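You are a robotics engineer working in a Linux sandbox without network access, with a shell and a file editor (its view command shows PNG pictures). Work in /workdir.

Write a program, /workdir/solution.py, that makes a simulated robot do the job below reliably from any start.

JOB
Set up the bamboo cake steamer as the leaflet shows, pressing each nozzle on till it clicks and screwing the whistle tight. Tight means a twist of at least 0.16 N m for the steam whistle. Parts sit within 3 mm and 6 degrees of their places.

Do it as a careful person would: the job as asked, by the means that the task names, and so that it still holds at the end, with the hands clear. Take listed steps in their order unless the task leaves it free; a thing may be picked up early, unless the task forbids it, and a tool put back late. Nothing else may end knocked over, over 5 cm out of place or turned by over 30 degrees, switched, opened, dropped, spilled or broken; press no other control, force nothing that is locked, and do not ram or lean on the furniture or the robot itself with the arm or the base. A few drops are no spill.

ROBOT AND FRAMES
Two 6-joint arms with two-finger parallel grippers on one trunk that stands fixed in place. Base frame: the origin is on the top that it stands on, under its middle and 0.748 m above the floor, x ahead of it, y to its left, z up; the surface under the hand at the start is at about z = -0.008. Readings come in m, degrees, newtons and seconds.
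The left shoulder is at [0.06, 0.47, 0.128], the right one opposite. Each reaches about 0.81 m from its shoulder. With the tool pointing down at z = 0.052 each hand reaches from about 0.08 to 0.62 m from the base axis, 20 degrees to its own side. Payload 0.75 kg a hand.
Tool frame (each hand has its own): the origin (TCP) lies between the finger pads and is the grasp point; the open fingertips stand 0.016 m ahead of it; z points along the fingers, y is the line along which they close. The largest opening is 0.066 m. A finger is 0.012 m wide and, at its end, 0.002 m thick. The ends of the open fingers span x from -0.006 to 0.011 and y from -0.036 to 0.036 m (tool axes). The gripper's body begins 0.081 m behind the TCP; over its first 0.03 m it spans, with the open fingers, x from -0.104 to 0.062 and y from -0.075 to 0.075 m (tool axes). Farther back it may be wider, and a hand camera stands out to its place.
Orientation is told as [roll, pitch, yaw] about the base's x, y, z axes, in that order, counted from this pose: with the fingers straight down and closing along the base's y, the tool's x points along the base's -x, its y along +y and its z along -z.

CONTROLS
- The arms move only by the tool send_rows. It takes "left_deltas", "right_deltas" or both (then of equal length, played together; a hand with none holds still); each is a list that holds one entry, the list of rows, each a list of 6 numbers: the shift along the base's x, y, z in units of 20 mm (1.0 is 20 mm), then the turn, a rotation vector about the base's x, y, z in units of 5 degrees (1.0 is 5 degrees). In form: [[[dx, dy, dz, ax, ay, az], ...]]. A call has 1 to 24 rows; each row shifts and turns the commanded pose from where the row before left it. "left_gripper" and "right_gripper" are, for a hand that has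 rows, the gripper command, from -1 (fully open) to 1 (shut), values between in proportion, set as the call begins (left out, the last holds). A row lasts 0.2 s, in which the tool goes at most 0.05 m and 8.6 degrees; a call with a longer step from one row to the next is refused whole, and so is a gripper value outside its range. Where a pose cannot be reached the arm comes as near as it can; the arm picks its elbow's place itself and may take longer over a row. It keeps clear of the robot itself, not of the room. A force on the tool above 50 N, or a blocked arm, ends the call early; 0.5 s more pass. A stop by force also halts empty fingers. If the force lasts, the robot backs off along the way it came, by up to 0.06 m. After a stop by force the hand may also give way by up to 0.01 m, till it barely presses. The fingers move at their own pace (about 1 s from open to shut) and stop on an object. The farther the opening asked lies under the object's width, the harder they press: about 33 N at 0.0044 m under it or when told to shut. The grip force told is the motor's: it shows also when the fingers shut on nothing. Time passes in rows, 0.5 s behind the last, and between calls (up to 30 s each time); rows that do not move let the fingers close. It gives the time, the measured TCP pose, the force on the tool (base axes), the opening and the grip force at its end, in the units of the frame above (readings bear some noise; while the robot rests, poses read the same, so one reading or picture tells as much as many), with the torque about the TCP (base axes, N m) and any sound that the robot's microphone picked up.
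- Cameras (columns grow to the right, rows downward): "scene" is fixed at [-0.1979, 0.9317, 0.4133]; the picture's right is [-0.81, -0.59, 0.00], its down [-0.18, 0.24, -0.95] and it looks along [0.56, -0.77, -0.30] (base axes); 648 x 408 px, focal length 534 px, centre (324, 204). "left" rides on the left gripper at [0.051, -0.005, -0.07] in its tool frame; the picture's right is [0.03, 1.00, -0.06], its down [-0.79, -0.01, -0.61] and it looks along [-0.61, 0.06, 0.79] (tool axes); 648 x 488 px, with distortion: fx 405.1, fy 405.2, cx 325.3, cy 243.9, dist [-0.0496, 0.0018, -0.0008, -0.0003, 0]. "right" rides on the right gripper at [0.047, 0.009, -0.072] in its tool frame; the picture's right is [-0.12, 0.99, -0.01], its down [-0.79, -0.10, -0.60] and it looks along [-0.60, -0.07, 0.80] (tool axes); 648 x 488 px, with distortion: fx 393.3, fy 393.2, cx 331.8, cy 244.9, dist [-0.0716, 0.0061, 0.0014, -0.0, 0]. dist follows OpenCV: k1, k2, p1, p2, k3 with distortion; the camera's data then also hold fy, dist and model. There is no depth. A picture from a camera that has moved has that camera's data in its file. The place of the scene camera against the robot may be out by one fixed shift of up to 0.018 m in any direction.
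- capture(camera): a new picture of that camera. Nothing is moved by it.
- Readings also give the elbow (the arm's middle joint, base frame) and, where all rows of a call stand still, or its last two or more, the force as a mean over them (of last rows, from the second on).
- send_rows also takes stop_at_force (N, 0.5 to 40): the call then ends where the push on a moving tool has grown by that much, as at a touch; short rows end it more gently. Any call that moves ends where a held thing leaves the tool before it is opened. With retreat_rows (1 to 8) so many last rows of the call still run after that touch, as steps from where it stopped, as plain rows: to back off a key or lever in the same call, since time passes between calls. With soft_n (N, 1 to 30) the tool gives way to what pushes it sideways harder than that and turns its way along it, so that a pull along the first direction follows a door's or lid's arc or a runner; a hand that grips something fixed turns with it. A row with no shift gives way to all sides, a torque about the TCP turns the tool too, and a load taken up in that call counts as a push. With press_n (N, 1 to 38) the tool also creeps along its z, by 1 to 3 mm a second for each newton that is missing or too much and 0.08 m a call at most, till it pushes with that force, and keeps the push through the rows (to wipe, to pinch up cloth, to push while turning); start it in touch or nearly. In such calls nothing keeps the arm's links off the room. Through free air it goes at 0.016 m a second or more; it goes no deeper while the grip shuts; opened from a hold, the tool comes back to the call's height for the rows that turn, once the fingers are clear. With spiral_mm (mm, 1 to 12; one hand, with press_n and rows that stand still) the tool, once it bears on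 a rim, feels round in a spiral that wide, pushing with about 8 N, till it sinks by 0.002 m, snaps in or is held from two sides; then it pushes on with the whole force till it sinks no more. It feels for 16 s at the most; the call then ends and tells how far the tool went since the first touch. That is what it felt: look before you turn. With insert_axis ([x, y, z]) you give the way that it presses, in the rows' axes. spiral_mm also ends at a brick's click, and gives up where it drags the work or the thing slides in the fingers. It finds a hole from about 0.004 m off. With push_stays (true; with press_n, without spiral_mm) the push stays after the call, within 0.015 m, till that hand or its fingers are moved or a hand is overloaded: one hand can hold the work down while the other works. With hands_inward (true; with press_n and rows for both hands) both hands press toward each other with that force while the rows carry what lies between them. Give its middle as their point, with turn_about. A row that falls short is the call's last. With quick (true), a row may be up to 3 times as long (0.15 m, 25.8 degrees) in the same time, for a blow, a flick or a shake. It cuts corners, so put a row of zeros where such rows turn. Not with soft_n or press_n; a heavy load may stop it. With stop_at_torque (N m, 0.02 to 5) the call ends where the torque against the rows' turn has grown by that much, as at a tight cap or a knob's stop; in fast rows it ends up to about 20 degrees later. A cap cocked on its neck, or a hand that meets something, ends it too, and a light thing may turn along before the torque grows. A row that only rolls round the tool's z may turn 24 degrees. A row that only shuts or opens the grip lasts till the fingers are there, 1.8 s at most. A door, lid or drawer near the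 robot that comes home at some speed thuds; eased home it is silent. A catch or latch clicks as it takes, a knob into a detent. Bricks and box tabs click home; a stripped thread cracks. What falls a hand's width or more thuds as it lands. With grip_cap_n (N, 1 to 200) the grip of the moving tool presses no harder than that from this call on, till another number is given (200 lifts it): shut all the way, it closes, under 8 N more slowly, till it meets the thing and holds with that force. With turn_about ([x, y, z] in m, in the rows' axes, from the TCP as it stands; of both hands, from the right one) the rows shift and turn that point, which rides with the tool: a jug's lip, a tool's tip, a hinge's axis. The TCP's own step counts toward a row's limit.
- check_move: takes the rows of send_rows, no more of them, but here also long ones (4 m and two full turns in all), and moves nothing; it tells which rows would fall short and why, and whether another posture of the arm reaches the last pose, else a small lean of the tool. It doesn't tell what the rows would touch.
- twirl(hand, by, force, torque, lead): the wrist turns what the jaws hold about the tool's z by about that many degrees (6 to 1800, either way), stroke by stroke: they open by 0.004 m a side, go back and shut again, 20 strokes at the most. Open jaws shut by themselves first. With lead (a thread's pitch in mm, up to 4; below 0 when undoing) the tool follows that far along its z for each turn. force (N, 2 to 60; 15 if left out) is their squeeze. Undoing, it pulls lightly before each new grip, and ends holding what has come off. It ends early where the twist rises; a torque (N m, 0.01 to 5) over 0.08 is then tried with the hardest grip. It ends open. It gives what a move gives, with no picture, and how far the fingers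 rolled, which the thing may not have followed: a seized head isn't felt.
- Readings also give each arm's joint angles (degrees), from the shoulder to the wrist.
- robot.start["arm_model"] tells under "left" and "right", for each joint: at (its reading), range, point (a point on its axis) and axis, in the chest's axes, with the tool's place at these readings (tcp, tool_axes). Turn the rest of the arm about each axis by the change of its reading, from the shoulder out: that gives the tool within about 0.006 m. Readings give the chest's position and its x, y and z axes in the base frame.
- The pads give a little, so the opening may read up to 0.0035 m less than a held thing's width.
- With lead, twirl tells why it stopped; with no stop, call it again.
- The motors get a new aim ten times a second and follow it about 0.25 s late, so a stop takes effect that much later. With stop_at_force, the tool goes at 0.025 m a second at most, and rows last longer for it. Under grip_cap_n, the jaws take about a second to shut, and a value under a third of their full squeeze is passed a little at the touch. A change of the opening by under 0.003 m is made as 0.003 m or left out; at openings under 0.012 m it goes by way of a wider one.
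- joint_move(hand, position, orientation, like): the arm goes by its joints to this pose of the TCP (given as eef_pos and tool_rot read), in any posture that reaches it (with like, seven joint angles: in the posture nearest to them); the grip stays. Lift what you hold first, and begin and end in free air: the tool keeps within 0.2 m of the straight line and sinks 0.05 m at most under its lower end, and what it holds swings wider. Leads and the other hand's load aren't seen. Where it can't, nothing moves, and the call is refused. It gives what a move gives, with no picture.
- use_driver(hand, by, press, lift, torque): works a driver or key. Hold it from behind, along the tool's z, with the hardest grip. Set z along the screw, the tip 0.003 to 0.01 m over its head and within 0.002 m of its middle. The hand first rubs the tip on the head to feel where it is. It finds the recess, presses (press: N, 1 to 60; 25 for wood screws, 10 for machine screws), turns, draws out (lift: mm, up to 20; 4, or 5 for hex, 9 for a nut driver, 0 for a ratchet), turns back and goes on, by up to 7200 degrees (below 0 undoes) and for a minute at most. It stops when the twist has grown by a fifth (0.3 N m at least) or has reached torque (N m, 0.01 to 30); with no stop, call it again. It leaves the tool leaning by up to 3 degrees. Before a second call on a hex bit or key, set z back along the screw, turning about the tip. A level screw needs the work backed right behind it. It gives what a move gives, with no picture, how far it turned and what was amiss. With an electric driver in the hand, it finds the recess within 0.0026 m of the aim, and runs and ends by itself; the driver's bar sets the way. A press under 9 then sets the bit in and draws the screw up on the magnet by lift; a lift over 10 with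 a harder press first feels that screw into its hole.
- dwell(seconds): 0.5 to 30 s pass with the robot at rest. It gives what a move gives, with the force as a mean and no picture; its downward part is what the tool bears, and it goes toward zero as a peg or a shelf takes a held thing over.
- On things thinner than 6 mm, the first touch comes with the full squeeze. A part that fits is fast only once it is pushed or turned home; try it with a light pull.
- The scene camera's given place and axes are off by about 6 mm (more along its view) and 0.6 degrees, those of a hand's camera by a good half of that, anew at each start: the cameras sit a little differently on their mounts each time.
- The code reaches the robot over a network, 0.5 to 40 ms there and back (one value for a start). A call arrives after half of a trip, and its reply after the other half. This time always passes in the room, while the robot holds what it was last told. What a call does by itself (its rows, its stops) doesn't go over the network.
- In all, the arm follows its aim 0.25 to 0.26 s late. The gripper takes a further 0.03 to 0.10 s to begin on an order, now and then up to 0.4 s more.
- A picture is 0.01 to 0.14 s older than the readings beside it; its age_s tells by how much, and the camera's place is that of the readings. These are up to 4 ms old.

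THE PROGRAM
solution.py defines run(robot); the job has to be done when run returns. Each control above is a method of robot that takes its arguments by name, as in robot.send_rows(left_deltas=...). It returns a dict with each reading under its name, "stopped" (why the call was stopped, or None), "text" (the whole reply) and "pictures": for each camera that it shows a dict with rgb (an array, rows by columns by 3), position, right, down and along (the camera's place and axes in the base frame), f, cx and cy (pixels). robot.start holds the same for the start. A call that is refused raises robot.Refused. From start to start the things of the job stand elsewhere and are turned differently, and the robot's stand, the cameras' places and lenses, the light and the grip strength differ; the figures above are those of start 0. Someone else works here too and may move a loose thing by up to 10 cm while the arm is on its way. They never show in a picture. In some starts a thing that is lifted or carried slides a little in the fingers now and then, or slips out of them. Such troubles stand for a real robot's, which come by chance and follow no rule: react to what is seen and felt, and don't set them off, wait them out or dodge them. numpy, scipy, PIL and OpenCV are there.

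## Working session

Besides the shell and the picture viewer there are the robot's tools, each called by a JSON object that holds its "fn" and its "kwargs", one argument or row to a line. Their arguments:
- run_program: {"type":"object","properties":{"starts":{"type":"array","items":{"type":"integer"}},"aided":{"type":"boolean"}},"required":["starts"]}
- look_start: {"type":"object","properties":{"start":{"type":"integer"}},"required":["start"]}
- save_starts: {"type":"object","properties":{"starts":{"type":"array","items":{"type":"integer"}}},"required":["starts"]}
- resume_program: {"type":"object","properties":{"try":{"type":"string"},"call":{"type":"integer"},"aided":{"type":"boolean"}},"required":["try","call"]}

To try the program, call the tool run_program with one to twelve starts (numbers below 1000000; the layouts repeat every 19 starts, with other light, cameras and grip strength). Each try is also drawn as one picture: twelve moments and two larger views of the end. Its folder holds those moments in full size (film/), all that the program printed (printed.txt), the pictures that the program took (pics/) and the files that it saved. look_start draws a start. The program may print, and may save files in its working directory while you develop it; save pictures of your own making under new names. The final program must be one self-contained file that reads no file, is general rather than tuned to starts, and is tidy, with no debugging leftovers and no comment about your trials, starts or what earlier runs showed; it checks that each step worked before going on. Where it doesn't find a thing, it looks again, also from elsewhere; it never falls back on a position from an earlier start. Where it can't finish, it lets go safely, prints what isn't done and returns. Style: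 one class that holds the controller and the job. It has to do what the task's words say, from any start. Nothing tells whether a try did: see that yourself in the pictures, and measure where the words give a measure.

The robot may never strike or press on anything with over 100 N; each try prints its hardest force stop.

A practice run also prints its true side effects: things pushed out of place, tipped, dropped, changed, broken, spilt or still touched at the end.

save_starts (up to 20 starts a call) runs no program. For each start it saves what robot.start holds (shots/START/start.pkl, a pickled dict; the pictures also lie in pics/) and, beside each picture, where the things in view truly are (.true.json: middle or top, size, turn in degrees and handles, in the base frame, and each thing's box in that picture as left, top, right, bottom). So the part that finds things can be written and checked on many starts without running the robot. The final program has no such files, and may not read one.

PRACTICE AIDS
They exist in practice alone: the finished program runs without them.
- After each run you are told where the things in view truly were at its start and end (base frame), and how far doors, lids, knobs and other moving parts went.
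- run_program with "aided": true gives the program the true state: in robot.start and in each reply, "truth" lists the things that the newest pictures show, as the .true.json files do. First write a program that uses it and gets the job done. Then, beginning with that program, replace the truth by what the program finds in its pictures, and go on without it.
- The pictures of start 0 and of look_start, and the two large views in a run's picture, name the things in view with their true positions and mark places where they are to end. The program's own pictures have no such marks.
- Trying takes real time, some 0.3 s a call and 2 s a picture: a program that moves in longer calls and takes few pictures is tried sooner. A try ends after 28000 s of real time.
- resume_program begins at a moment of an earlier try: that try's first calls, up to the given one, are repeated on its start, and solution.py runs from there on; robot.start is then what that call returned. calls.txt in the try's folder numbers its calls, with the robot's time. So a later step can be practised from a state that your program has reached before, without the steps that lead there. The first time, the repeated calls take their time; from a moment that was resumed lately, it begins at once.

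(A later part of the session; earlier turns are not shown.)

```bash
cd /workdir && cat src/4_map.py
```

```text
# ------------------------------------------------------------------------------------------ job

ORDER = ("whistle", "nozzle", "tube", "strainer", "lid")
# How far each part's axis leans from upright (degrees) in the ways that it can rest.
USUAL_RESTS = {"whistle": (0, 96), "nozzle": (0,), "tube": (0,), "strainer": (0,), "lid": (0,)}
RESTS = {"whistle": (0, 96), "nozzle": (0, 90, 180), "tube": (0, 90), "strainer": (0, 106), "lid": (0, 128)}
# Where a part can be gripped: height, radius and the open fingers' play (mm), and how far from its top
# the hand may come (degrees). The first grip is the one by which it is fitted.
GRIPS = {"whistle": [(9.5, 13.3, 8, 180), (41, 9.1, 6, 110)],
         "nozzle": [(19.5, 14.5, 5, 60), (6.5, 22, 8, 180)],
         "tube": [(55, 19.7, 8, 120)],
         "strainer": [(37, 5.1, 8, 100), (6.5, 14.2, 8, 180)],
         "lid": [(20, 7.45, 8, 75), (8, 20.65, 8, 180)]}
# How far over its seat a part meets what it is to be put on or into.
ENTRY = {"whistle": 11.2 * MM, "nozzle": 12 * MM, "tube": 11.55 * MM, "strainer": 55.65 * MM, "lid": 7.15 * MM}
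# How far over its seat a part meets its thread or its catch, or the fingers can follow it no further.
STOP_SHORT = {"whistle": 3.3 * MM, "nozzle": 6 * MM, "strainer": 17.5 * MM}
EASY_TILT = {"whistle": 15, "nozzle": 22, "tube": 30, "strainer": 30, "lid": 35}      # of the hand, in degrees
LEG_COST = 1.5          # of setting a part down and taking it again, against awkward poses
# The way back from a grip, in the tool frame, to where the camera has the whole part in view.
STAND_OFF = frame([[0, 0, -0.03], [0.018, 0, -0.07]])
LIFT = 0.04
MOST_TRIES = 12
TIGHT = 0.16 + 0.07     # N m: what is asked, and the most that the wrist's friction adds to the reading
TOUCH = 5.5             # N: more than the joints' friction shows as an upward force
HARDEST_PUSH = 43       # N

# The filter's state: for each arm six joint offsets, its base's shift and turn and its camera's turn;
# then the table's height and the things' size factor; then x, y and heading of each thing.
ARM_STATE = {"left": slice(0, 15), "right": slice(15, 30)}
TABLE, SCALE = 30, 31
ARM_DOUBT = np.r_[np.array([1.5, 0.8, 0.8, 3.5, 1.5, 3.5]) * DEG, np.array([5, 5, 2]) * MM,
                  np.array([0.6, 0.6, 0.1, 0.4, 0.4, 0.4]) * DEG]
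CELL = 0.005
CELLS = np.stack(np.meshgrid(np.arange(-0.3, 0.9, CELL), np.arange(-0.85, 0.85, CELL), indexing="ij"), -1)

# High, drawn-in poses that are safe before anything is known. For the left arm: the azimuth from its
# shoulder, the TCP's distance and height, the hand's further turn and its tilt (degrees, metres).
PARKED = (10, 0.25, 0.26, 0, -10)
SURVEY = [(0, 0.25, 0.31, 0, -20), (25, 0.27, 0.27, 30, -22), (20, 0.30, 0.32, 0, 2), (-5, 0.29, 0.33, 0, 5),
          (-15, 0.30, 0.30, -70, -10), (-25, 0.22, 0.24, 0, -30), (-30, 0.32, 0.34, 0, 5),
          (-45, 0.30, 0.32, 0, -15), (-55, 0.36, 0.34, 0, 5), (-72, 0.38, 0.33, 60, 0),
          (-70, 0.22, 0.25, 0, -30), (-78, 0.33, 0.32, 0, -8), (-105, 0.27, 0.29, 0, -15)]


class Setback(Exception):
    """A step went wrong and may be tried again."""


class SteamerJob:
    """The controller of both arms and the job that it does."""

    def __init__(self, robot):
        self.robot = robot
        self.reading = robot.start
        self.aim = dict.fromkeys(HANDS)         # commanded joint angles
        self.held = dict.fromkeys(HANDS)
        self.mount, self.palette, self.last_view = {}, {}, {}
        self.state = np.r_[np.zeros(TABLE), -0.008, 1.0]
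        self.spread = np.diag(np.r_[ARM_DOUBT, ARM_DOUBT, 8 * MM, 0.05] ** 2)
        self.loose = []
        self.boiler = self.room = None
        self.stacks = [["stud" if station == STUD else "stub"] for station in range(len(STATIONS))]
        self.bare = np.zeros(CELLS.shape[:2], bool)
        self.unseen = np.ones(CELLS.shape[:2])  # how likely a part lies there unnoticed
        self.dropped = False                    # whether a part may have come to lie on the boiler
        self.tight = False
        self.sounds = []
        self.setbacks = 0                       # since the last part was fitted
        self.random = np.random.default_rng(0)

    # ------------------------------------------------------------------ where things are

    @property
    def table(self):
        return self.state[TABLE]

    @property
    def scale(self):
        return self.state[SCALE]

    def parts(self, kind=None):
        """The loose parts that have been seen well enough, the surest first."""
        sure = [part for part in self.loose if part.credit > 0.5 and kind in (None, part.kind)]
        return sorted(sure, key=lambda part: -part.credit)

    def lacking(self, kind):
        """The stations that still need a part of this kind."""
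        return [station for station, stack in enumerate(self.stacks)
                if kind not in stack and (station == STUD) == (kind == "whistle")]

    def new_thing(self, kind, pose, lean, height):
        slot = len(self.state) + np.arange(3)
        self.state = np.r_[self.state, pose[:2, 3], heading(pose[:3, 1]) - np.pi / 2]
        self.spread = np.pad(self.spread, (0, 3))
        thing = Record(kind=kind, slot=slot, lean=lean, height=height, credit=0.0)
        self.loosen(thing, 0.1)
        return thing

    def loosen(self, thing, distance):
        """Tells the filter that a thing may have moved by about so much."""
        self.spread[thing.slot, thing.slot] += np.square([distance, distance, min(20 * distance, 0.3)])

    def forget(self, thing):
        self.loose = [other for other in self.loose if other is not thing]

    def pose_of(self, thing, state=None):
        state = self.state if state is None else state
        x, y, turn = state[..., thing.slot].T
        place = np.stack([x, y, state[..., TABLE] + state[..., SCALE] * thing.height], -1)
        return frame(place, about(Z, turn) @ about(Y, thing.lean))

    def seat(self, kind, station):
        return self.pose_of(self.boiler) @ frame(seat_of(kind, station) * self.scale)

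    def read_pose(self, hand):
        axes = Rotation.from_euler("xyz", self.reading[hand + "_tool_rot"], degrees=True).as_matrix()
        return frame(self.reading[hand + "_eef_pos"], axes @ FINGERS_DOWN)

    def joints(self, hand):
        return inverse(hand, self.read_pose(hand))

    def opening(self, hand):
        return self.reading[hand + "_gripper_width"]

    def base_error(self, hand, state):
        errors = state[..., ARM_STATE[hand]]
        return nudged(frame(SHOULDER[hand]), errors[..., 6:12]) @ frame(-SHOULDER[hand])

    def tool(self, hand, joints=None, state=None):
        """Where the tool truly is at these joint readings, or now."""
        state = self.state if state is None else state
        joints = self.joints(hand) if joints is None else joints
        return self.base_error(hand, state) @ forward(hand, joints + state[..., ARM_STATE[hand]][..., :6])

    def joints_for(self, hand, pose):
        """The joint readings at which the tool truly has this pose."""
        return inverse(hand, inv(self.base_error(hand, self.state)) @ pose) - self.state[ARM_STATE[hand]][:6]

    def camera(self, hand, joints, state=None):
        """The camera's pose; its error turns it about the fingertips, whose place in the picture is known."""
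        turn = (self.state if state is None else state)[..., ARM_STATE[hand]][..., 12:]
        error = frame(FINGERTIP * UP, Rotation.from_rotvec(turn).as_matrix()) @ frame(-FINGERTIP * UP)
        return self.tool(hand, joints, state) @ error @ self.mount[hand]

    def to_view(self, view, pose, state=None):
        """A thing's pose as the vision functions take it."""
        state = self.state if state is None else state
        seen = inv(self.camera(view.hand, view.joints, state)) @ pose
        return frame(seen[..., :3, 3] / state[..., SCALE, None], seen[..., :3, :3])

    def from_view(self, view, pose):
        return self.camera(view.hand, view.joints) @ frame(pose[:3, 3] * self.scale, pose[:3, :3])

    def sighting_misfit(self, sighting, thing, state):
        pose = self.to_view(sighting.view, self.pose_of(thing, state), state)
        return twist_between(sighting.pose, pose) @ sighting.equations[:, :6].T - sighting.equations[:, 6]

    def linearised(self, misfit, pairs):
        return slopes(lambda state: np.hstack([misfit(*pair, state) for pair in pairs]), self.state)

    def match(self, misfit, pairs):
        if not pairs:
            return []
        values, slope = self.linearised(misfit, pairs)
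        return jointly_likeliest(pairs, values, slope @ self.spread @ slope.T + np.eye(len(values)))

    def learn(self, misfit, pairs):
        """The iterated Kalman update; pairs that fit the others badly count less."""
        if not pairs:
            return
        prior = self.state
        for repeat in range(3):
            values, slope = self.linearised(misfit, pairs)
            if repeat:
                squares = np.sum(values.reshape(len(pairs), -1) ** 2, 1)
                weights = np.repeat(1 / np.sqrt(1 + squares / 12), len(values) // len(pairs))
                values, slope = values * weights, slope * weights[:, None]
            gain = np.linalg.solve(slope @ self.spread @ slope.T + np.eye(len(values)), slope @ self.spread).T
            self.state = prior - gain @ (values + slope @ (prior - self.state))
        kept = np.eye(len(prior)) - gain @ slope
        self.spread = kept @ self.spread @ kept.T + gain @ gain.T

    # ------------------------------------------------------------------ looking

    def take_picture(self, hand):
        picture = self.robot.capture(camera=hand)["pictures"][hand]
        axes = Rotation.from_matrix(np.array([picture[axis] for axis in ("right", "down", "along")]).T)
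        told_mount = inv(self.read_pose(hand)) @ frame(picture["position"], axes.as_matrix())
        return make_view(picture, hand=hand, joints=self.joints(hand), opening=self.opening(hand),
                         told_mount=told_mount)

    def prepare(self, view):
        self.last_view[view.hand] = view
        hide_fingers(view, self.mount[view.hand])
        classify(view, self.palette[view.hand])
        view.field = edge_field(view, np.clip(0.45 / self.camera(view.hand, view.joints)[2, 3], 1, 3))

    def floor(self, view, level, middle=None, reach=None):
        """Points at a level over the table: round a middle, or all that the camera looks down on."""
        eye, height = self.camera(view.hand, view.joints)[:3, 3], self.table + level * self.scale
        if middle is None:
            middle, reach = eye, 1.2 * abs(eye[2] - height)
        steps = np.arange(-reach, reach, 2.5 * MM)
        grid = np.stack(np.meshgrid(steps, steps, [0]), -1).reshape(-1, 3)
        return grid[norm(grid, axis=1) < reach] + [*middle[:2], height]

    def spot(self, view, kind, lean, floor, sway=2, stands_out=False):
        """Fits of the parts of a kind that touch a floor and lean by so much, give or take sway (degrees)."""
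        if not len(floor):
            return []
        camera = self.camera(view.hand, view.joints)
        into, drop = inv(camera), max(camera[2, 3] - floor[0, 2], 0.08)
        middles = carry(into, floor) / self.scale + resting_height(kind, lean) * into[:3, 2]
        if len(floor) > 200:
            span = int(RADIUS[kind] * view.focal[0] / (drop + 0.05)) * 2 + 1
            nearby = cv2.blur(view.colours[MATERIAL[kind]] * view.usable, (span, span)) * view.usable
            middles = middles[lookup(nearby, project(view, middles)) > 0.15]
        turns = np.arange(0, 360, 10 / max(np.sin(lean), 1e-6)) * DEG
        axes = into[:3, :3] @ about(Z, turns) @ about(Y, lean)
        scores = likeness(view, kind, np.repeat(middles, len(axes), 0), np.tile(axes[:, :, 2], (len(middles), 1)),
                          0.7 if stands_out else 0.45, stands_out).reshape(-1, len(axes))
        freedom = freedoms(into, [4 * MM, 4 * MM, 0.04 * drop], [sway, sway, 10 * (len(axes) > 1)])
        fits = []
        while len(fits) < (8 if stands_out else 2) and scores.max(initial=0) > (0.25 if stands_out else 0.08):
            where, turn = np.unravel_index(scores.argmax(), scores.shape)
            fit = fit_part(view, kind, frame(middles[where], axes[turn]), freedom, stands_out)
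            fit.lean, fit.height = lean, resting_height(kind, lean) + (floor[0, 2] - self.table) / self.scale
            fits.append(fit)
            scores[norm(middles - middles[where], axis=1) < RADIUS[kind]] = 0
        return fits

    def spot_parts(self, view, rests, level=0.0):
        """All parts that a picture shows resting in one of these ways, at this level over the table."""
        floor = self.floor(view, level)
        return [fit for kind in rests for lean in rests[kind]
                for fit in self.spot(view, kind, lean * DEG, floor, stands_out=True)]

    def spot_stray(self, view, kind, floor, leans=np.arange(0, 181, 15) * DEG, stands_out=False):
        """The best fit, if there is a good one, of a part that may lean on something or lie on it."""
        fits = [fit for lean in leans for fit in self.spot(view, kind, lean, floor, 8, stands_out) if fit.merit > 0.52]
        for fit in fits:
            place = self.from_view(view, fit.pose)
            fit.lean = np.arccos(np.clip(place[2, 2], -1, 1))
            fit.height = (place[2, 3] - self.table) / self.scale
            fit.pose = self.to_view(view, frame(place[:3, 3], about(Z, heading(place[:3, 2])) @ about(Y, fit.lean)))
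        return sorted(fits, key=lambda fit: fit.merit * fit.seen ** 0.25)[-1:]

    def spot_again(self, view, part):
        """Fits of a known part, close to where it is thought to be."""
        level = part.height - resting_height(part.kind, part.lean)
        floor = self.floor(view, level, self.pose_of(part)[:3, 3], 15 * MM)
        if np.isclose(level, 0):
            return [fit for fit in self.spot(view, part.kind, part.lean, floor) if fit.merit > 0.5]
        return self.spot_stray(view, part.kind, floor, np.clip(part.lean + np.array([-12, 0, 12]) * DEG, 0, np.pi))

    def spot_on_boiler(self, view, kind):
        """Fits of a part that lies on the boiler's top, or askew at a station that lacks it."""
        fits = []
        for station in self.lacking(kind):
            level = BOILER[2] + SEAT[kind] + ENTRY[kind] - 6 * MM
            floor = self.floor(view, level, self.seat(kind, station)[:3, 3], 18 * MM)
            fits += self.spot_stray(view, kind, floor, np.arange(0, 46, 15) * DEG)
        floor = self.floor(view, BOILER[2])
        floor = floor[np.all(abs(carry(inv(self.pose_of(self.boiler)), floor)) < BOILER * self.scale, 1)]
        return fits + self.spot_stray(self.without_stacks(view), kind, floor, stands_out=MATERIAL[kind] == "brass")

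    def without_stacks(self, view):
        view = Record(**{**vars(view), "usable": view.usable.copy()})
        for station, stack in enumerate(self.stacks):
            for kind in stack:
                hide(view, carry(self.to_view(view, self.seat(kind, station)), 1.1 * skin_of(kind)))
        return view

    def table_only(self, view):
        """The view without what the boiler and the leaflet cover."""
        view, into = self.without_stacks(view), inv(self.camera(view.hand, view.joints))
        box = np.array(list(product(np.linspace(-1, 1, 12), np.linspace(-1, 1, 4), (-1, 0))))
        hide(view, carry(into @ self.pose_of(self.boiler), box * BOILER * self.scale))
        sheet = np.array([[LEAFLET_RIDGE[0] * up, side, LEAFLET_RIDGE[1] * up]
                          for up, side in product(np.linspace(0.04, 1, 8), np.linspace(-0.48, 0.48, 12))])
        hide(view, carry(into @ self.room.leaflet, sheet * self.room.leaflet_width))
        return view

    def note_parts(self, view, fits):
        """Matches good fits with the parts known so far, adds the others, and returns the parts seen."""
        sightings = []
        for fit in sorted(fits, key=lambda fit: -fit.merit * fit.seen ** 0.25):
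            aside = [norm(np.cross(other.pose[:3, 3], unit(fit.pose[:3, 3]))) for other in sightings]
            if fit.merit > 0.44 and min(aside, default=1) > 24 * MM:
                fit.equations, fit.place = condensed(fit, 0.02, 5 * DEG), self.from_view(view, fit.pose)
                sightings.append(fit)
        pairs = self.match(self.sighting_misfit, [
            (sighting, part) for sighting, part in product(sightings, self.loose)
            if (part.kind, part.lean) == (sighting.kind, sighting.lean) and np.isclose(part.height, sighting.height)
            and norm(self.state[part.slot[:2]] - sighting.place[:2, 3]) < 0.08])
        for sighting in sightings:
            if not any(sighting is matched for matched, _ in pairs):
                self.loose.append(self.new_thing(sighting.kind, sighting.place, sighting.lean, sighting.height))
                pairs.append((sighting, self.loose[-1]))
        self.learn(self.sighting_misfit, pairs)
        for sighting, part in pairs:
            part.credit = min(part.credit + sighting.merit, 2.0)
        return [part for _, part in pairs]

    def drop_stale_parts(self, view, seen):
        """Forgets parts whose place shows bare table, or another part."""
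        for part in [part for part in self.loose if not any(part is other for other in seen)]:
            pose = self.pose_of(part)
            pixels = project(view, carry(self.to_view(view, pose), 0.7 * skin_of(part.kind)))
            gone = np.mean(lookup(view.colours["table"], pixels) * lookup(view.usable, pixels)) > 0.8
            rivals = [other for other in seen if norm(self.pose_of(other)[:2, 3] - pose[:2, 3]) < 22 * MM]
            if gone and part.credit > 1:
                self.miss(pose[:3, 3])
            if gone or any(other.kind == part.kind or other.credit > part.credit for other in rivals):
                self.forget(part)

    def note_table(self, view):
        """Notes where the table has been looked at, and where it was seen bare."""
        points = carry(inv(self.camera(view.hand, view.joints)), np.insert(CELLS, 2, self.table, -1))
        pixels = project(view, points)
        usable = lookup(view.usable, pixels) > 0
        bare = usable & (lookup(cv2.blur(view.colours["table"], (3, 3)), pixels) > 0.7)
        self.bare |= bare
        self.unseen *= 1 - usable * ramp(norm(points, axis=-1), 0.65, 0.3) * np.where(bare, 0.95, 0.3)

    def miss(self, place):
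        """Notes that a part has gone from about this place."""
        self.unseen += 0.3 + 10 * np.exp(-np.sum((CELLS - place[:2]) ** 2, -1) / 0.12 ** 2)

    def fit_boiler(self, view, pose, reach):
        into = inv(self.camera(view.hand, view.joints))
        pose = self.to_view(view, pose)
        return fit_pose(view, lambda eye: boiler_edges(self.stacks, eye), pose,
                        freedoms(into, [reach, reach, 2 * MM], [0.3, 0.3, 1.5]),
                        reach * view.focal[0] / max(inv(pose)[2, 3], 0.12))

    def note_boiler(self, view):
        """Updates the boiler's pose; tells whether the picture showed it there."""
        fit = self.fit_boiler(view, self.pose_of(self.boiler), 4 * MM)
        if fit.seen < 60 or fit.quality < 0.4:
            return False
        fit.equations = condensed(fit, 0.004, 0.3 * DEG)
        self.learn(self.sighting_misfit, [(fit, self.boiler)])
        return True

    def find_boiler(self, views):
        """Tries each way in which two of the stubs seen could be two of the boiler's stations."""
        poses = []
        stubs = [self.pose_of(stub)[:3, 3] for stub in self.parts("stub")]
        for (first, second), (a, b) in product(combinations(stubs, 2), permutations(STATIONS * self.scale, 2)):
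            if abs(norm(second - first) - abs(b - a)) < 4 * MM:
                poses.append(frame(first, about(Z, heading((second - first) * (b - a)))) @ frame([-a, 0, 0]))
        if not poses:
            return
        scores = np.zeros(len(poses))
        for view, (number, pose) in product(views, enumerate(poses)):
            pose = self.to_view(view, pose)
            points, tangents = boiler_edges(self.stacks, inv(pose)[:3, 3])
            scores[number] += np.prod(edge_agreement(view, carry(pose, points), tangents @ pose[:3, :3].T))
        self.boiler = self.new_thing("boiler", poses[scores.argmax()], 0.0, BOILER[2])
        if sum(self.note_boiler(view) for view in views) < 2:
            self.boiler = None

    def find_room(self):
        """The table's outline, the wall at its far edge and the leaflet, which makes a notch in that edge."""
        bare = cv2.morphologyEx(self.bare.astype(np.uint8), cv2.MORPH_OPEN, np.ones((4, 4)), anchor=(1, 1))
        _, labels, stats, _ = cv2.connectedComponentsWithStats(bare)
        cells = CELLS[(bare > 0) & (stats[labels, cv2.CC_STAT_AREA] * CELL ** 2 > 0.04)]
        turn = ((cv2.minAreaRect(cells.astype(np.float32))[2] + 45) % 90 - 45) * DEG
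        depth, across = (cells @ about(Z, turn)[:2, :2]).T
        strips = np.arange(across.min(), across.max(), CELL)
        in_front = depth < depth.max() - 0.07
        ends = np.array([depth[in_front & (abs(across - strip) <= CELL / 2)].max(initial=-1) for strip in strips])
        covered = np.r_[False, ends < depth.max() - 0.12, False]
        runs = np.flatnonzero(np.diff(covered)).reshape(-1, 2)
        if not len(runs):
            return
        first, last = runs[np.argmax(np.diff(runs))]
        front = about(Z, turn) @ [np.percentile(ends[first:last], 70), strips[first:last].mean(), self.table]
        self.room = Record(axes=about(Z, turn), low=np.array([depth.min(), across.min()]),
                           high=np.array([depth.max(), across.max()]), leaflet=frame(front, about(Z, turn)),
                           leaflet_width=(last - first + 1) * CELL)

    def from_edge(self, points):
        """How far within the table's outline points lie."""
        local = points[..., :2] @ self.room.axes[:2, :2]
        return np.minimum(local - self.room.low, self.room.high - local).min(-1)

    def survey(self):
        """Calibrates each arm on the parts that it sees, joins the two arms' maps and finds the boiler."""
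        views, maps = [], []
        for hand in HANDS:
            self.regain_aim(hand)
            self.travel(hand, self.survey_pose(hand, *PARKED), opening=FULL_OPENING)
        for hand in HANDS:
            own = []
            for entry in SURVEY:
                entry += self.random.uniform(-1, 1, 5) * [6, 0.01, 0.01, 25, 5] * (self.setbacks > 0)
                self.move(hand, [self.joints_for(hand, self.survey_pose(hand, *entry))], rest=1)
                own.append(self.take_picture(hand))
            self.travel(hand, self.survey_pose(hand, *PARKED))
            self.mount[hand] = np.median([find_mount(view, own[0].told_mount) for view in own[::2]], 0)
            self.palette[hand] = learn_palette(own)
            views += own
        for hand in HANDS:
            self.loose = []
            for view in views:
                if view.hand == hand:
                    self.prepare(view)
                    self.note_parts(view, self.spot_parts(view, USUAL_RESTS)
                                    + self.spot_parts(view, {"stub": (0,)}, BOILER[2]))
            maps.append(self.parts())
        twins = [(a, b) for a, b in product(*maps) if a.kind == b.kind]
        self.learn(twin_misfit, self.match(twin_misfit, twins))
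        self.loose = maps[0] + maps[1]
        self.find_boiler(views)
        self.loose = []
        for view in views:
            self.note_table(view)
        self.find_room()
        if not (self.boiler and self.room):
            raise Setback("the boiler or the leaflet can't be made out")
        for view in views:
            self.note_surroundings(view, USUAL_RESTS)

    def note_surroundings(self, view, rests, fits=()):
        """Notes the parts on the table, and those of further fits; returns the parts seen."""
        view = self.table_only(view)
        seen = self.note_parts(view, [*self.spot_parts(view, rests), *fits])
        self.drop_stale_parts(view, seen)
        return seen

    @staticmethod
    def survey_pose(hand, azimuth, distance, height, turn, tilt):
        place = SHOULDER[hand] * [1, 1, 0] + about(Z, SIDE[hand] * azimuth * DEG) @ [distance, 0, height]
        return frame(place, pointing(SIDE[hand] * (azimuth + turn) * DEG, tilt * DEG))
```

```bash
cd /workdir && cat src/5_motion.py src/6_plan.py
```

```text
    # ------------------------------------------------------------------ keeping clear

    def free_space(self, points, skip=None):
        """Distance from points to all that stands on or by the table but skip, a part or a station's stack."""
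        gaps = [from_rod(points, a, b) - radius for a, b, radius in zip(MAST, MAST[1:], (0.04, 0.03, 0.03))]
        gaps += [outside(abs(points - [0.01, 0.47 * side, 0]) - [0.16, 0.105, 0.02]) for side in (1, -1)]
        cylinders = [(MAST[0], 0.056, 0.035)] + [(SHOULDER[hand] * [1, 1, 0], 0.085, 0.17) for hand in HANDS]
        if self.room:
            room, width = self.room, self.room.leaflet_width
            local = carry(inv(room.leaflet), points)
            face = unit(np.array([-LEAFLET_RIDGE[1], 0, LEAFLET_RIDGE[0]]))
            gaps.append(room.high[0] - points @ room.axes[:, 0])
            gaps.append(np.maximum.reduce([local @ face, abs(local[..., 1]) - width / 2,
                                           local[..., 2] - LEAFLET_RIDGE[1] * width]) - 5 * MM)
        if self.boiler:
            half = BOILER * [1, 1, 0.5] * self.scale
            gaps.append(outside(abs(carry(inv(self.pose_of(self.boiler)), points) + half * UP) - half))
            cylinders += [(self.seat(kind, station)[:3, 3], RADIUS[kind] * self.scale, HEIGHT[kind] * self.scale / 2)
                          for station, stack in enumerate(self.stacks) if stack is not skip for kind in stack]
        for part in self.parts():
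            if part is not skip:
                pose, radius, half = self.pose_of(part), RADIUS[part.kind], HEIGHT[part.kind] / 2
                gaps.append(from_cylinder(carry(inv(pose), points), radius * self.scale, half * self.scale))
        return np.minimum.reduce(gaps + [from_cylinder(points - middle, *size) for middle, *size in cylinders])

    def clearance(self, hand, joints, opening, skip=None, load=None):
        """For many sets of joint angles, the least gap that the arm and its load leave.

        The fingertips, whose place is known best, may come nearer to things than the rest.
        """
        finger = FINGER_BALLS + [0, opening / 2, 0, 0]
        balls = np.vstack([finger, finger * [1, -1, 1, 1], BODY_BALLS])
        balls[:, 3] += 0.06 * (FINGERTIP - balls[:, 2]) - 5 * MM
        if load:
            skin = carry(load.grasp, skin_of(load.kind)[::7] * self.scale)
            balls = np.vstack([balls, np.insert(skin, 3, 5 * MM, 1)])
        tools = self.tool(hand, joints)
        wrists = tools[:, :3, 3] - WRIST_TO_TCP * tools[:, :3, 2]
        forearm = np.linspace(elbow_of(hand, joints), wrists, 5, endpoint=False, axis=1)
        points = np.concatenate([carry(tools, balls[:, :3]), forearm], 1)
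        radii = np.r_[balls[:, 3], [0.045] * 5]
        over_table = (points[..., 2] - self.table) * np.where(radii < 4 * MM, 4, 1)
        return np.min(np.minimum(self.free_space(points, skip), over_table) - radii, 1)

    def route(self, hand, goal):
        """Joint angles to pass through on a short way to the goal that keeps well clear of things."""
        start, opening, load = self.joints(hand), self.opening(hand), self.held[hand]
        opening = opening if load else FULL_OPENING
        nodes = [start, goal]
        for joints in (start, goal, (start + goal) / 2):
            pose = self.tool(hand, joints)
            inward = unit((SHOULDER[hand] - pose[:3, 3]) * [1, 1, 0])
            for rise, back in ((0.04, 0), (0.04, 0.04), (0.1, 0.02), (0.1, 0.1), (0.03, 0.15), (0.2, 0.1)):
                nodes.append(self.joints_for(hand, shifted(pose, rise * UP + back * inward)))
            nodes.append(np.array([joints[0], -20 * DEG, 100 * DEG, 0, 105 * DEG, joints[5]]))
        nodes = np.array(nodes[:2] + [node for node in nodes[2:] if joint_room(node) > 0])
        ends = self.clearance(hand, nodes[:2], opening, load=load)
        lengths = norm((nodes[:, None] - nodes) * JOINT_WEIGHT, axis=-1) + 0.05
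        checked = set()
        while True:
            came_from = dijkstra(lengths, indices=1, return_predecessors=True)[1]
            way = [0]
            while way[-1] != 1:
                way.append(came_from[way[-1]])
            fresh = [leg for leg in zip(way, way[1:]) if leg not in checked]
            if not fresh:
                break
            for a, b in fresh:
                steps = np.linspace(nodes[a], nodes[b], int(norm((nodes[a] - nodes[b]) * JOINT_WEIGHT) / 0.012) + 2)
                away = norm((steps[:, None] - nodes[:2]) * JOINT_WEIGHT, axis=-1)
                wanted = np.minimum(np.min(ends - 2 * MM + 0.15 * away, 1), 0.03)
                gaps = self.clearance(hand, steps, opening, load=load)
                lengths[a, b] += 50 * np.max(wanted - gaps, initial=0) + 100 * np.any(gaps < np.minimum(wanted, 4 * MM))
                lengths[b, a] = lengths[a, b]
                checked |= {(a, b), (b, a)}
        if lengths[way[:-1], way[1:]].max() > 100:
            raise Setback("there is no clear way for the %s arm" % hand)
        return nodes[way[1:]]

    # ------------------------------------------------------------------ moving

    def command(self, control, **arguments):
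        try:
            self.reading = getattr(self.robot, control)(**arguments)
        except self.robot.Refused as refusal:
            raise Setback("the robot refused a move: %s" % refusal)
        if self.reading.get("heard"):
            self.sounds.append(str(self.reading["heard"]))

    def paced(self, hand, start, end):
        """The joint angles of each row from start to end: the nearer the hand is to things, the slower it goes."""
        shares = np.linspace(0, 1, 41)
        poses = forward(hand, start + np.outer(shares, end - start))
        shifts, turns = norm(twist_between(poses[:-1], poses[1:]).reshape(-1, 2, 3), axis=-1).T
        tips = poses[1:, :3, 3] - 0.03 * UP * bool(self.held[hand])
        strides = np.interp(np.minimum(self.free_space(tips), tips[:, 2] - 0.07), [0.04, 0.13], [0.012, 0.045])
        times = np.r_[0, np.cumsum(np.maximum(shifts / strides, turns / (8 * DEG)) + 1e-9)]
        return start + np.outer(np.interp(np.linspace(0, times[-1], int(times[-1]) + 2)[1:], times, shares), end - start)

    def send(self, hand, aims, opening=None, rest=0):
        """Leads the command through these joint angles."""
        path, options = [self.aim[hand]], {}
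        for aim in aims:
            path.extend(self.paced(hand, path[-1], aim))
        poses = forward(hand, np.array(path + path[-1:] * rest))
        rows = twist_between(poses[:-1], poses[1:]) / np.repeat([20 * MM, 5 * DEG], 3)
        if opening is not None:
            options[hand + "_gripper"] = float(np.clip(1 - 2 * opening / FULL_OPENING, -1, 1))
        for first in range(0, len(rows), 24):
            self.command("send_rows", **{hand + "_deltas": [rows[first:first + 24].round(6).tolist()]}, **options)
            if self.reading["stopped"]:
                break
        self.aim[hand], stopped = path[-1], self.reading["stopped"]
        if stopped:
            self.regain_aim(hand)
        self.check_load(hand)
        if stopped:
            raise Setback("the %s arm was stopped: %s" % (hand, stopped))

    def check_load(self, hand):
        """Notices fingers that have closed further, on a narrower place of the part or on nothing."""
        load = self.held[hand]
        if load and self.opening(hand) < load.width - 4.5 * MM:
            self.command("dwell", seconds=1.0)
            load.width = self.opening(hand) + MM
            if load.width < 3.5 * MM:
                self.held[hand], self.dropped = None, True
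                self.miss(self.tool(hand)[:3, 3])
                raise Setback("the %s slipped out of the fingers" % load.kind)

    def regain_aim(self, hand):
        """At first and after a stop the commanded pose isn't known: sets it anew."""
        joints = self.joints(hand)
        self.aim[hand] = joints + friction(hand, joints)[0]
        pose = forward(hand, self.aim[hand])
        angles = Rotation.from_matrix(pose[:3, :3] @ FINGERS_DOWN).as_euler("xyz", degrees=True)
        self.command("joint_move", hand=hand, position=pose[:3, 3].tolist(), orientation=angles.tolist(),
                     like=list(self.reading[hand + "_joint angles"]))

    def move(self, hand, goals, **options):
        """Goes through these joint readings, with the command leading by what gravity and friction take.

        Where a joint turns back, its command first crosses the friction's band, so that all joints set off together.
        """
        joints, aims = self.joints(hand), [self.aim[hand]]
        lead = self.aim[hand] - joints - friction(hand, joints)[0]
        for goal in goals:
            (sag, band), step = friction(hand, goal), goal - joints
            going_on = (step * lead > 0) & (abs(step) < 3 * DEG)
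            change = (np.sign(step) * band - lead) * ramp(abs(step), 0, 0.3 * DEG) * np.where(going_on, 0.3, 1)
            if abs(change).max() > DEG:
                aims.append(aims[-1] + 0.8 * change)
            joints, lead = goal, lead + change
            aims.append(goal + sag + lead)
        self.send(hand, aims[1:], **options)

    def travel(self, hand, pose, **options):
        """Goes to a pose through free air."""
        self.move(hand, self.route(hand, self.joints_for(hand, pose)), rest=1, **options)

    def glide(self, hand, *poses, **options):
        """Goes through poses nearby, slowly and in straight lines."""
        path = [self.tool(hand)]
        for pose in poses:
            twist = twist_between(path[-1], pose)
            shares = np.linspace(0, 1, int(max(norm(twist[:3]) / 0.02, norm(twist[3:]) / (7 * DEG))) + 2)[1:]
            path.extend(nudged(path[-1], shares[:, None] * twist))
        self.move(hand, self.joints_for(hand, np.array(path[1:])), **options)

    def off(self, hand, pose):
        """How far the pads are from where this tool pose has them."""
        return (carry(self.tool(hand), PAD) - carry(pose, PAD))[0]

    def settle(self, hand, pose, tolerance):
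        """Glides to a pose, and corrects if the pads miss it in height, or sideways by more than so much."""
        too_low = 0
        for _ in range(4):
            self.glide(hand, shifted(pose, -too_low * UP))
            off = self.off(hand, pose)
            if norm(off[:2]) < tolerance and (abs(off[2]) < 2 * MM or self.push(hand) > TOUCH):
                break
            too_low = np.clip(-off[2], 0, MM)

    def push(self, hand):
        return self.reading[hand + "_contact_force"][2]

    def strain(self, hand, force, shift):
        """The change of the joints' command that adds this force at the pads and moves them by this shift."""
        lever = levers(hand, self.joints(hand))
        give = lever / STIFFNESS
        return (force + shift @ inv(give @ lever.T)) @ give

    def bear(self, hand, force, shift=np.zeros(3)):
        """Sets the downward push of a hand that is in touch."""
        self.send(hand, [self.aim[hand] + self.strain(hand, (self.push(hand) - force) * UP, shift)], rest=2)

    def relax(self, hand):
        """Takes the push off a hand that is in touch, without pulling."""
        joints = self.joints(hand)
        sag, band = friction(hand, joints)
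        self.send(hand, [joints + sag + np.clip(self.aim[hand] - joints - sag, -0.8 * band, 0.8 * band)], rest=1)

    def feel_round(self, hand, size):
        """Slides what the hand presses on a rim in a widening spiral, so that it sinks in."""
        shares = np.linspace(0.3, 1, 23)
        spiral = revolved((size * shares, 0), 27 * shares)
        self.send(hand, [*self.aim[hand] + self.strain(hand, 3 * spiral, 2 * MM * spiral), self.aim[hand]])

    def set_grip(self, hand, opening):
        self.send(hand, [], opening=opening, rest=1)

    def withdraw(self, hand, opening):
        """Lets go and draws the hand back."""
        self.held[hand] = None
        self.set_grip(hand, opening)
        self.glide(hand, *self.tool(hand) @ STAND_OFF, rest=1)

    # ------------------------------------------------------------------ planning

    def grasps(self, kind):
        """The ways to hold a part: each grip at each pitch, with the part's pose in the tool frame."""
        grasps = []
        for number, (level, radius, play, most_pitch) in enumerate(GRIPS[kind]):
            width, middle = 2 * radius * MM * self.scale, (HEIGHT[kind] / 2 - level * MM) * self.scale
            for pitch in np.arange(-most_pitch, most_pitch + 1, 5) * DEG:
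                grasps.append(Record(kind=kind, grasp=frame(PAD, about(Y, pitch) @ FINGERS_DOWN) @ frame(middle * UP),
                                     width=width, opening=min(width + 2 * play * MM, FULL_OPENING),
                                     for_fitting=number == 0))
        return grasps

    def reach(self, hand, place, grasps, skip=None, easy_tilt=40):
        """For each grasp the cost and the tool pose of the best way to hold a part at this place."""
        rolls = frame(axes=about(Z, np.arange(0, 360, 15 if skip is None else 5) * DEG))
        tools = place @ rolls @ inv(np.array([grasp.grasp for grasp in grasps]))[:, None]
        costs = np.full(tools.shape[:2], np.inf)
        tilts = np.arccos(np.clip(-tools[..., 2, 2], -1, 1)) / DEG
        possible = (tilts < 65) & (abs(tools[..., 2, 1]) < (0.15 if skip is None else 0.6))
        possible[possible] = joint_room(self.joints_for(hand, tools[possible])) > 0
        if possible.any():
            poses = tools[possible]
            joints = self.joints_for(hand, np.array([poses, *poses @ STAND_OFF[:, None], shifted(poses, LIFT * UP)]))
            opening = max(grasp.opening for grasp in grasps)
            gap = self.clearance(hand, joints.reshape(-1, 6), opening, skip).reshape(4, -1).min(0)
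            room = joint_room(joints).min(0)
            cost = ((tilts[possible] / easy_tilt) ** 2 + 2 * ramp(gap, 18 * MM, 5 * MM) ** 2
                    + ramp(room, 20 * DEG, 0) ** 2 + 0.3 * joints[0, :, 3] ** 2 + 0.05 * joints[0, :, 5] ** 2)
            cost += 3 * abs(poses[:, 2, 1]) + 8 * ramp(gap, 5 * MM, 0)
            cost += self.random.uniform(0, 0.15 * self.setbacks, len(cost))
            costs[possible] = np.where((gap > 0) & (room > 0), cost, np.inf)
        return costs.min(1), tools[np.arange(len(grasps)), costs.argmin(1)]

    def resting_places(self, kind, leans):
        """Poses, each with its lean, for a part at roomy spots of the table, chiefly where both arms reach."""
        cells = CELLS[::3, ::3][self.bare[::3, ::3]]
        cells = cells[(self.from_edge(cells) > 0.08) & (cells[:, 0] > 0.05)]
        room = self.free_space(np.insert(cells, 2, self.table + 0.015, 1))
        distance = np.max([norm(cells - SHOULDER[hand][:2], axis=1) for hand in HANDS], 0)
        merit = np.where(room > 0.04, np.minimum(room, 0.11) - 0.3 * np.maximum(distance, 0.55), -np.inf)
        spots = []
        while len(spots) < 14 and merit.max() > -np.inf:
            spots.append(cells[merit.argmax()])
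            merit[norm(cells - spots[-1], axis=1) < 0.06 + 0.005 * len(spots)] = -np.inf
        return [(frame([*spot, self.table + resting_height(kind, lean * DEG) * self.scale],
                       about(Z, turn * DEG) @ about(Y, lean * DEG)), lean * DEG)
                for spot, lean in product(spots, leans) for turn in range(0, 360, 45 if lean % 180 else 360)]

    def plan(self, part, station):
        """The first leg of the cheapest way from a part's place to its station, if need be by the table."""
        kind, grasps = part.kind, self.grasps(part.kind)

        def stop(place, lean, **how):
            costs, tools = zip(*[self.reach(hand, place, grasps, **how) for hand in HANDS])
            return Record(place=place, lean=lean, costs=np.array(costs), tools=np.array(tools))

        stops = [stop(self.pose_of(part), part.lean, skip=part),
                 stop(self.seat(kind, station) @ frame(ENTRY[kind] * self.scale * UP * (kind == "strainer")), 0.0,
                      skip=self.stacks[station], easy_tilt=EASY_TILT[kind])]
        stops[1].costs[:, [not grasp.for_fitting for grasp in grasps]] = np.inf
        if np.min(stops[0].costs + stops[1].costs) > LEG_COST:
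            places = self.resting_places(kind, RESTS[kind][:2 if part.lean > 45 * DEG else 1])
            stops += [stop(place, lean) for place, lean in places]
        costs = np.array([stop.costs.ravel() for stop in stops])
        places = np.array([stop.place[:3, 3] for stop in stops])
        legs = np.min(costs[:, None] + costs, -1) + LEG_COST + 0.5 * norm(places[:, None] - places, axis=-1)
        after = dijkstra(legs, indices=1, return_predecessors=True)[1][0]
        if after < 0:
            raise Setback("no arm can take the %s where it lies" % kind)
        arm, number = np.unravel_index(np.argmin(costs[0] + costs[after]), stops[0].costs.shape)
        return Record(hand=HANDS[arm], hold=grasps[number], pick=stops[0].tools[arm, number],
                      by_way_of=stops[after] if after > 1 else None)
```

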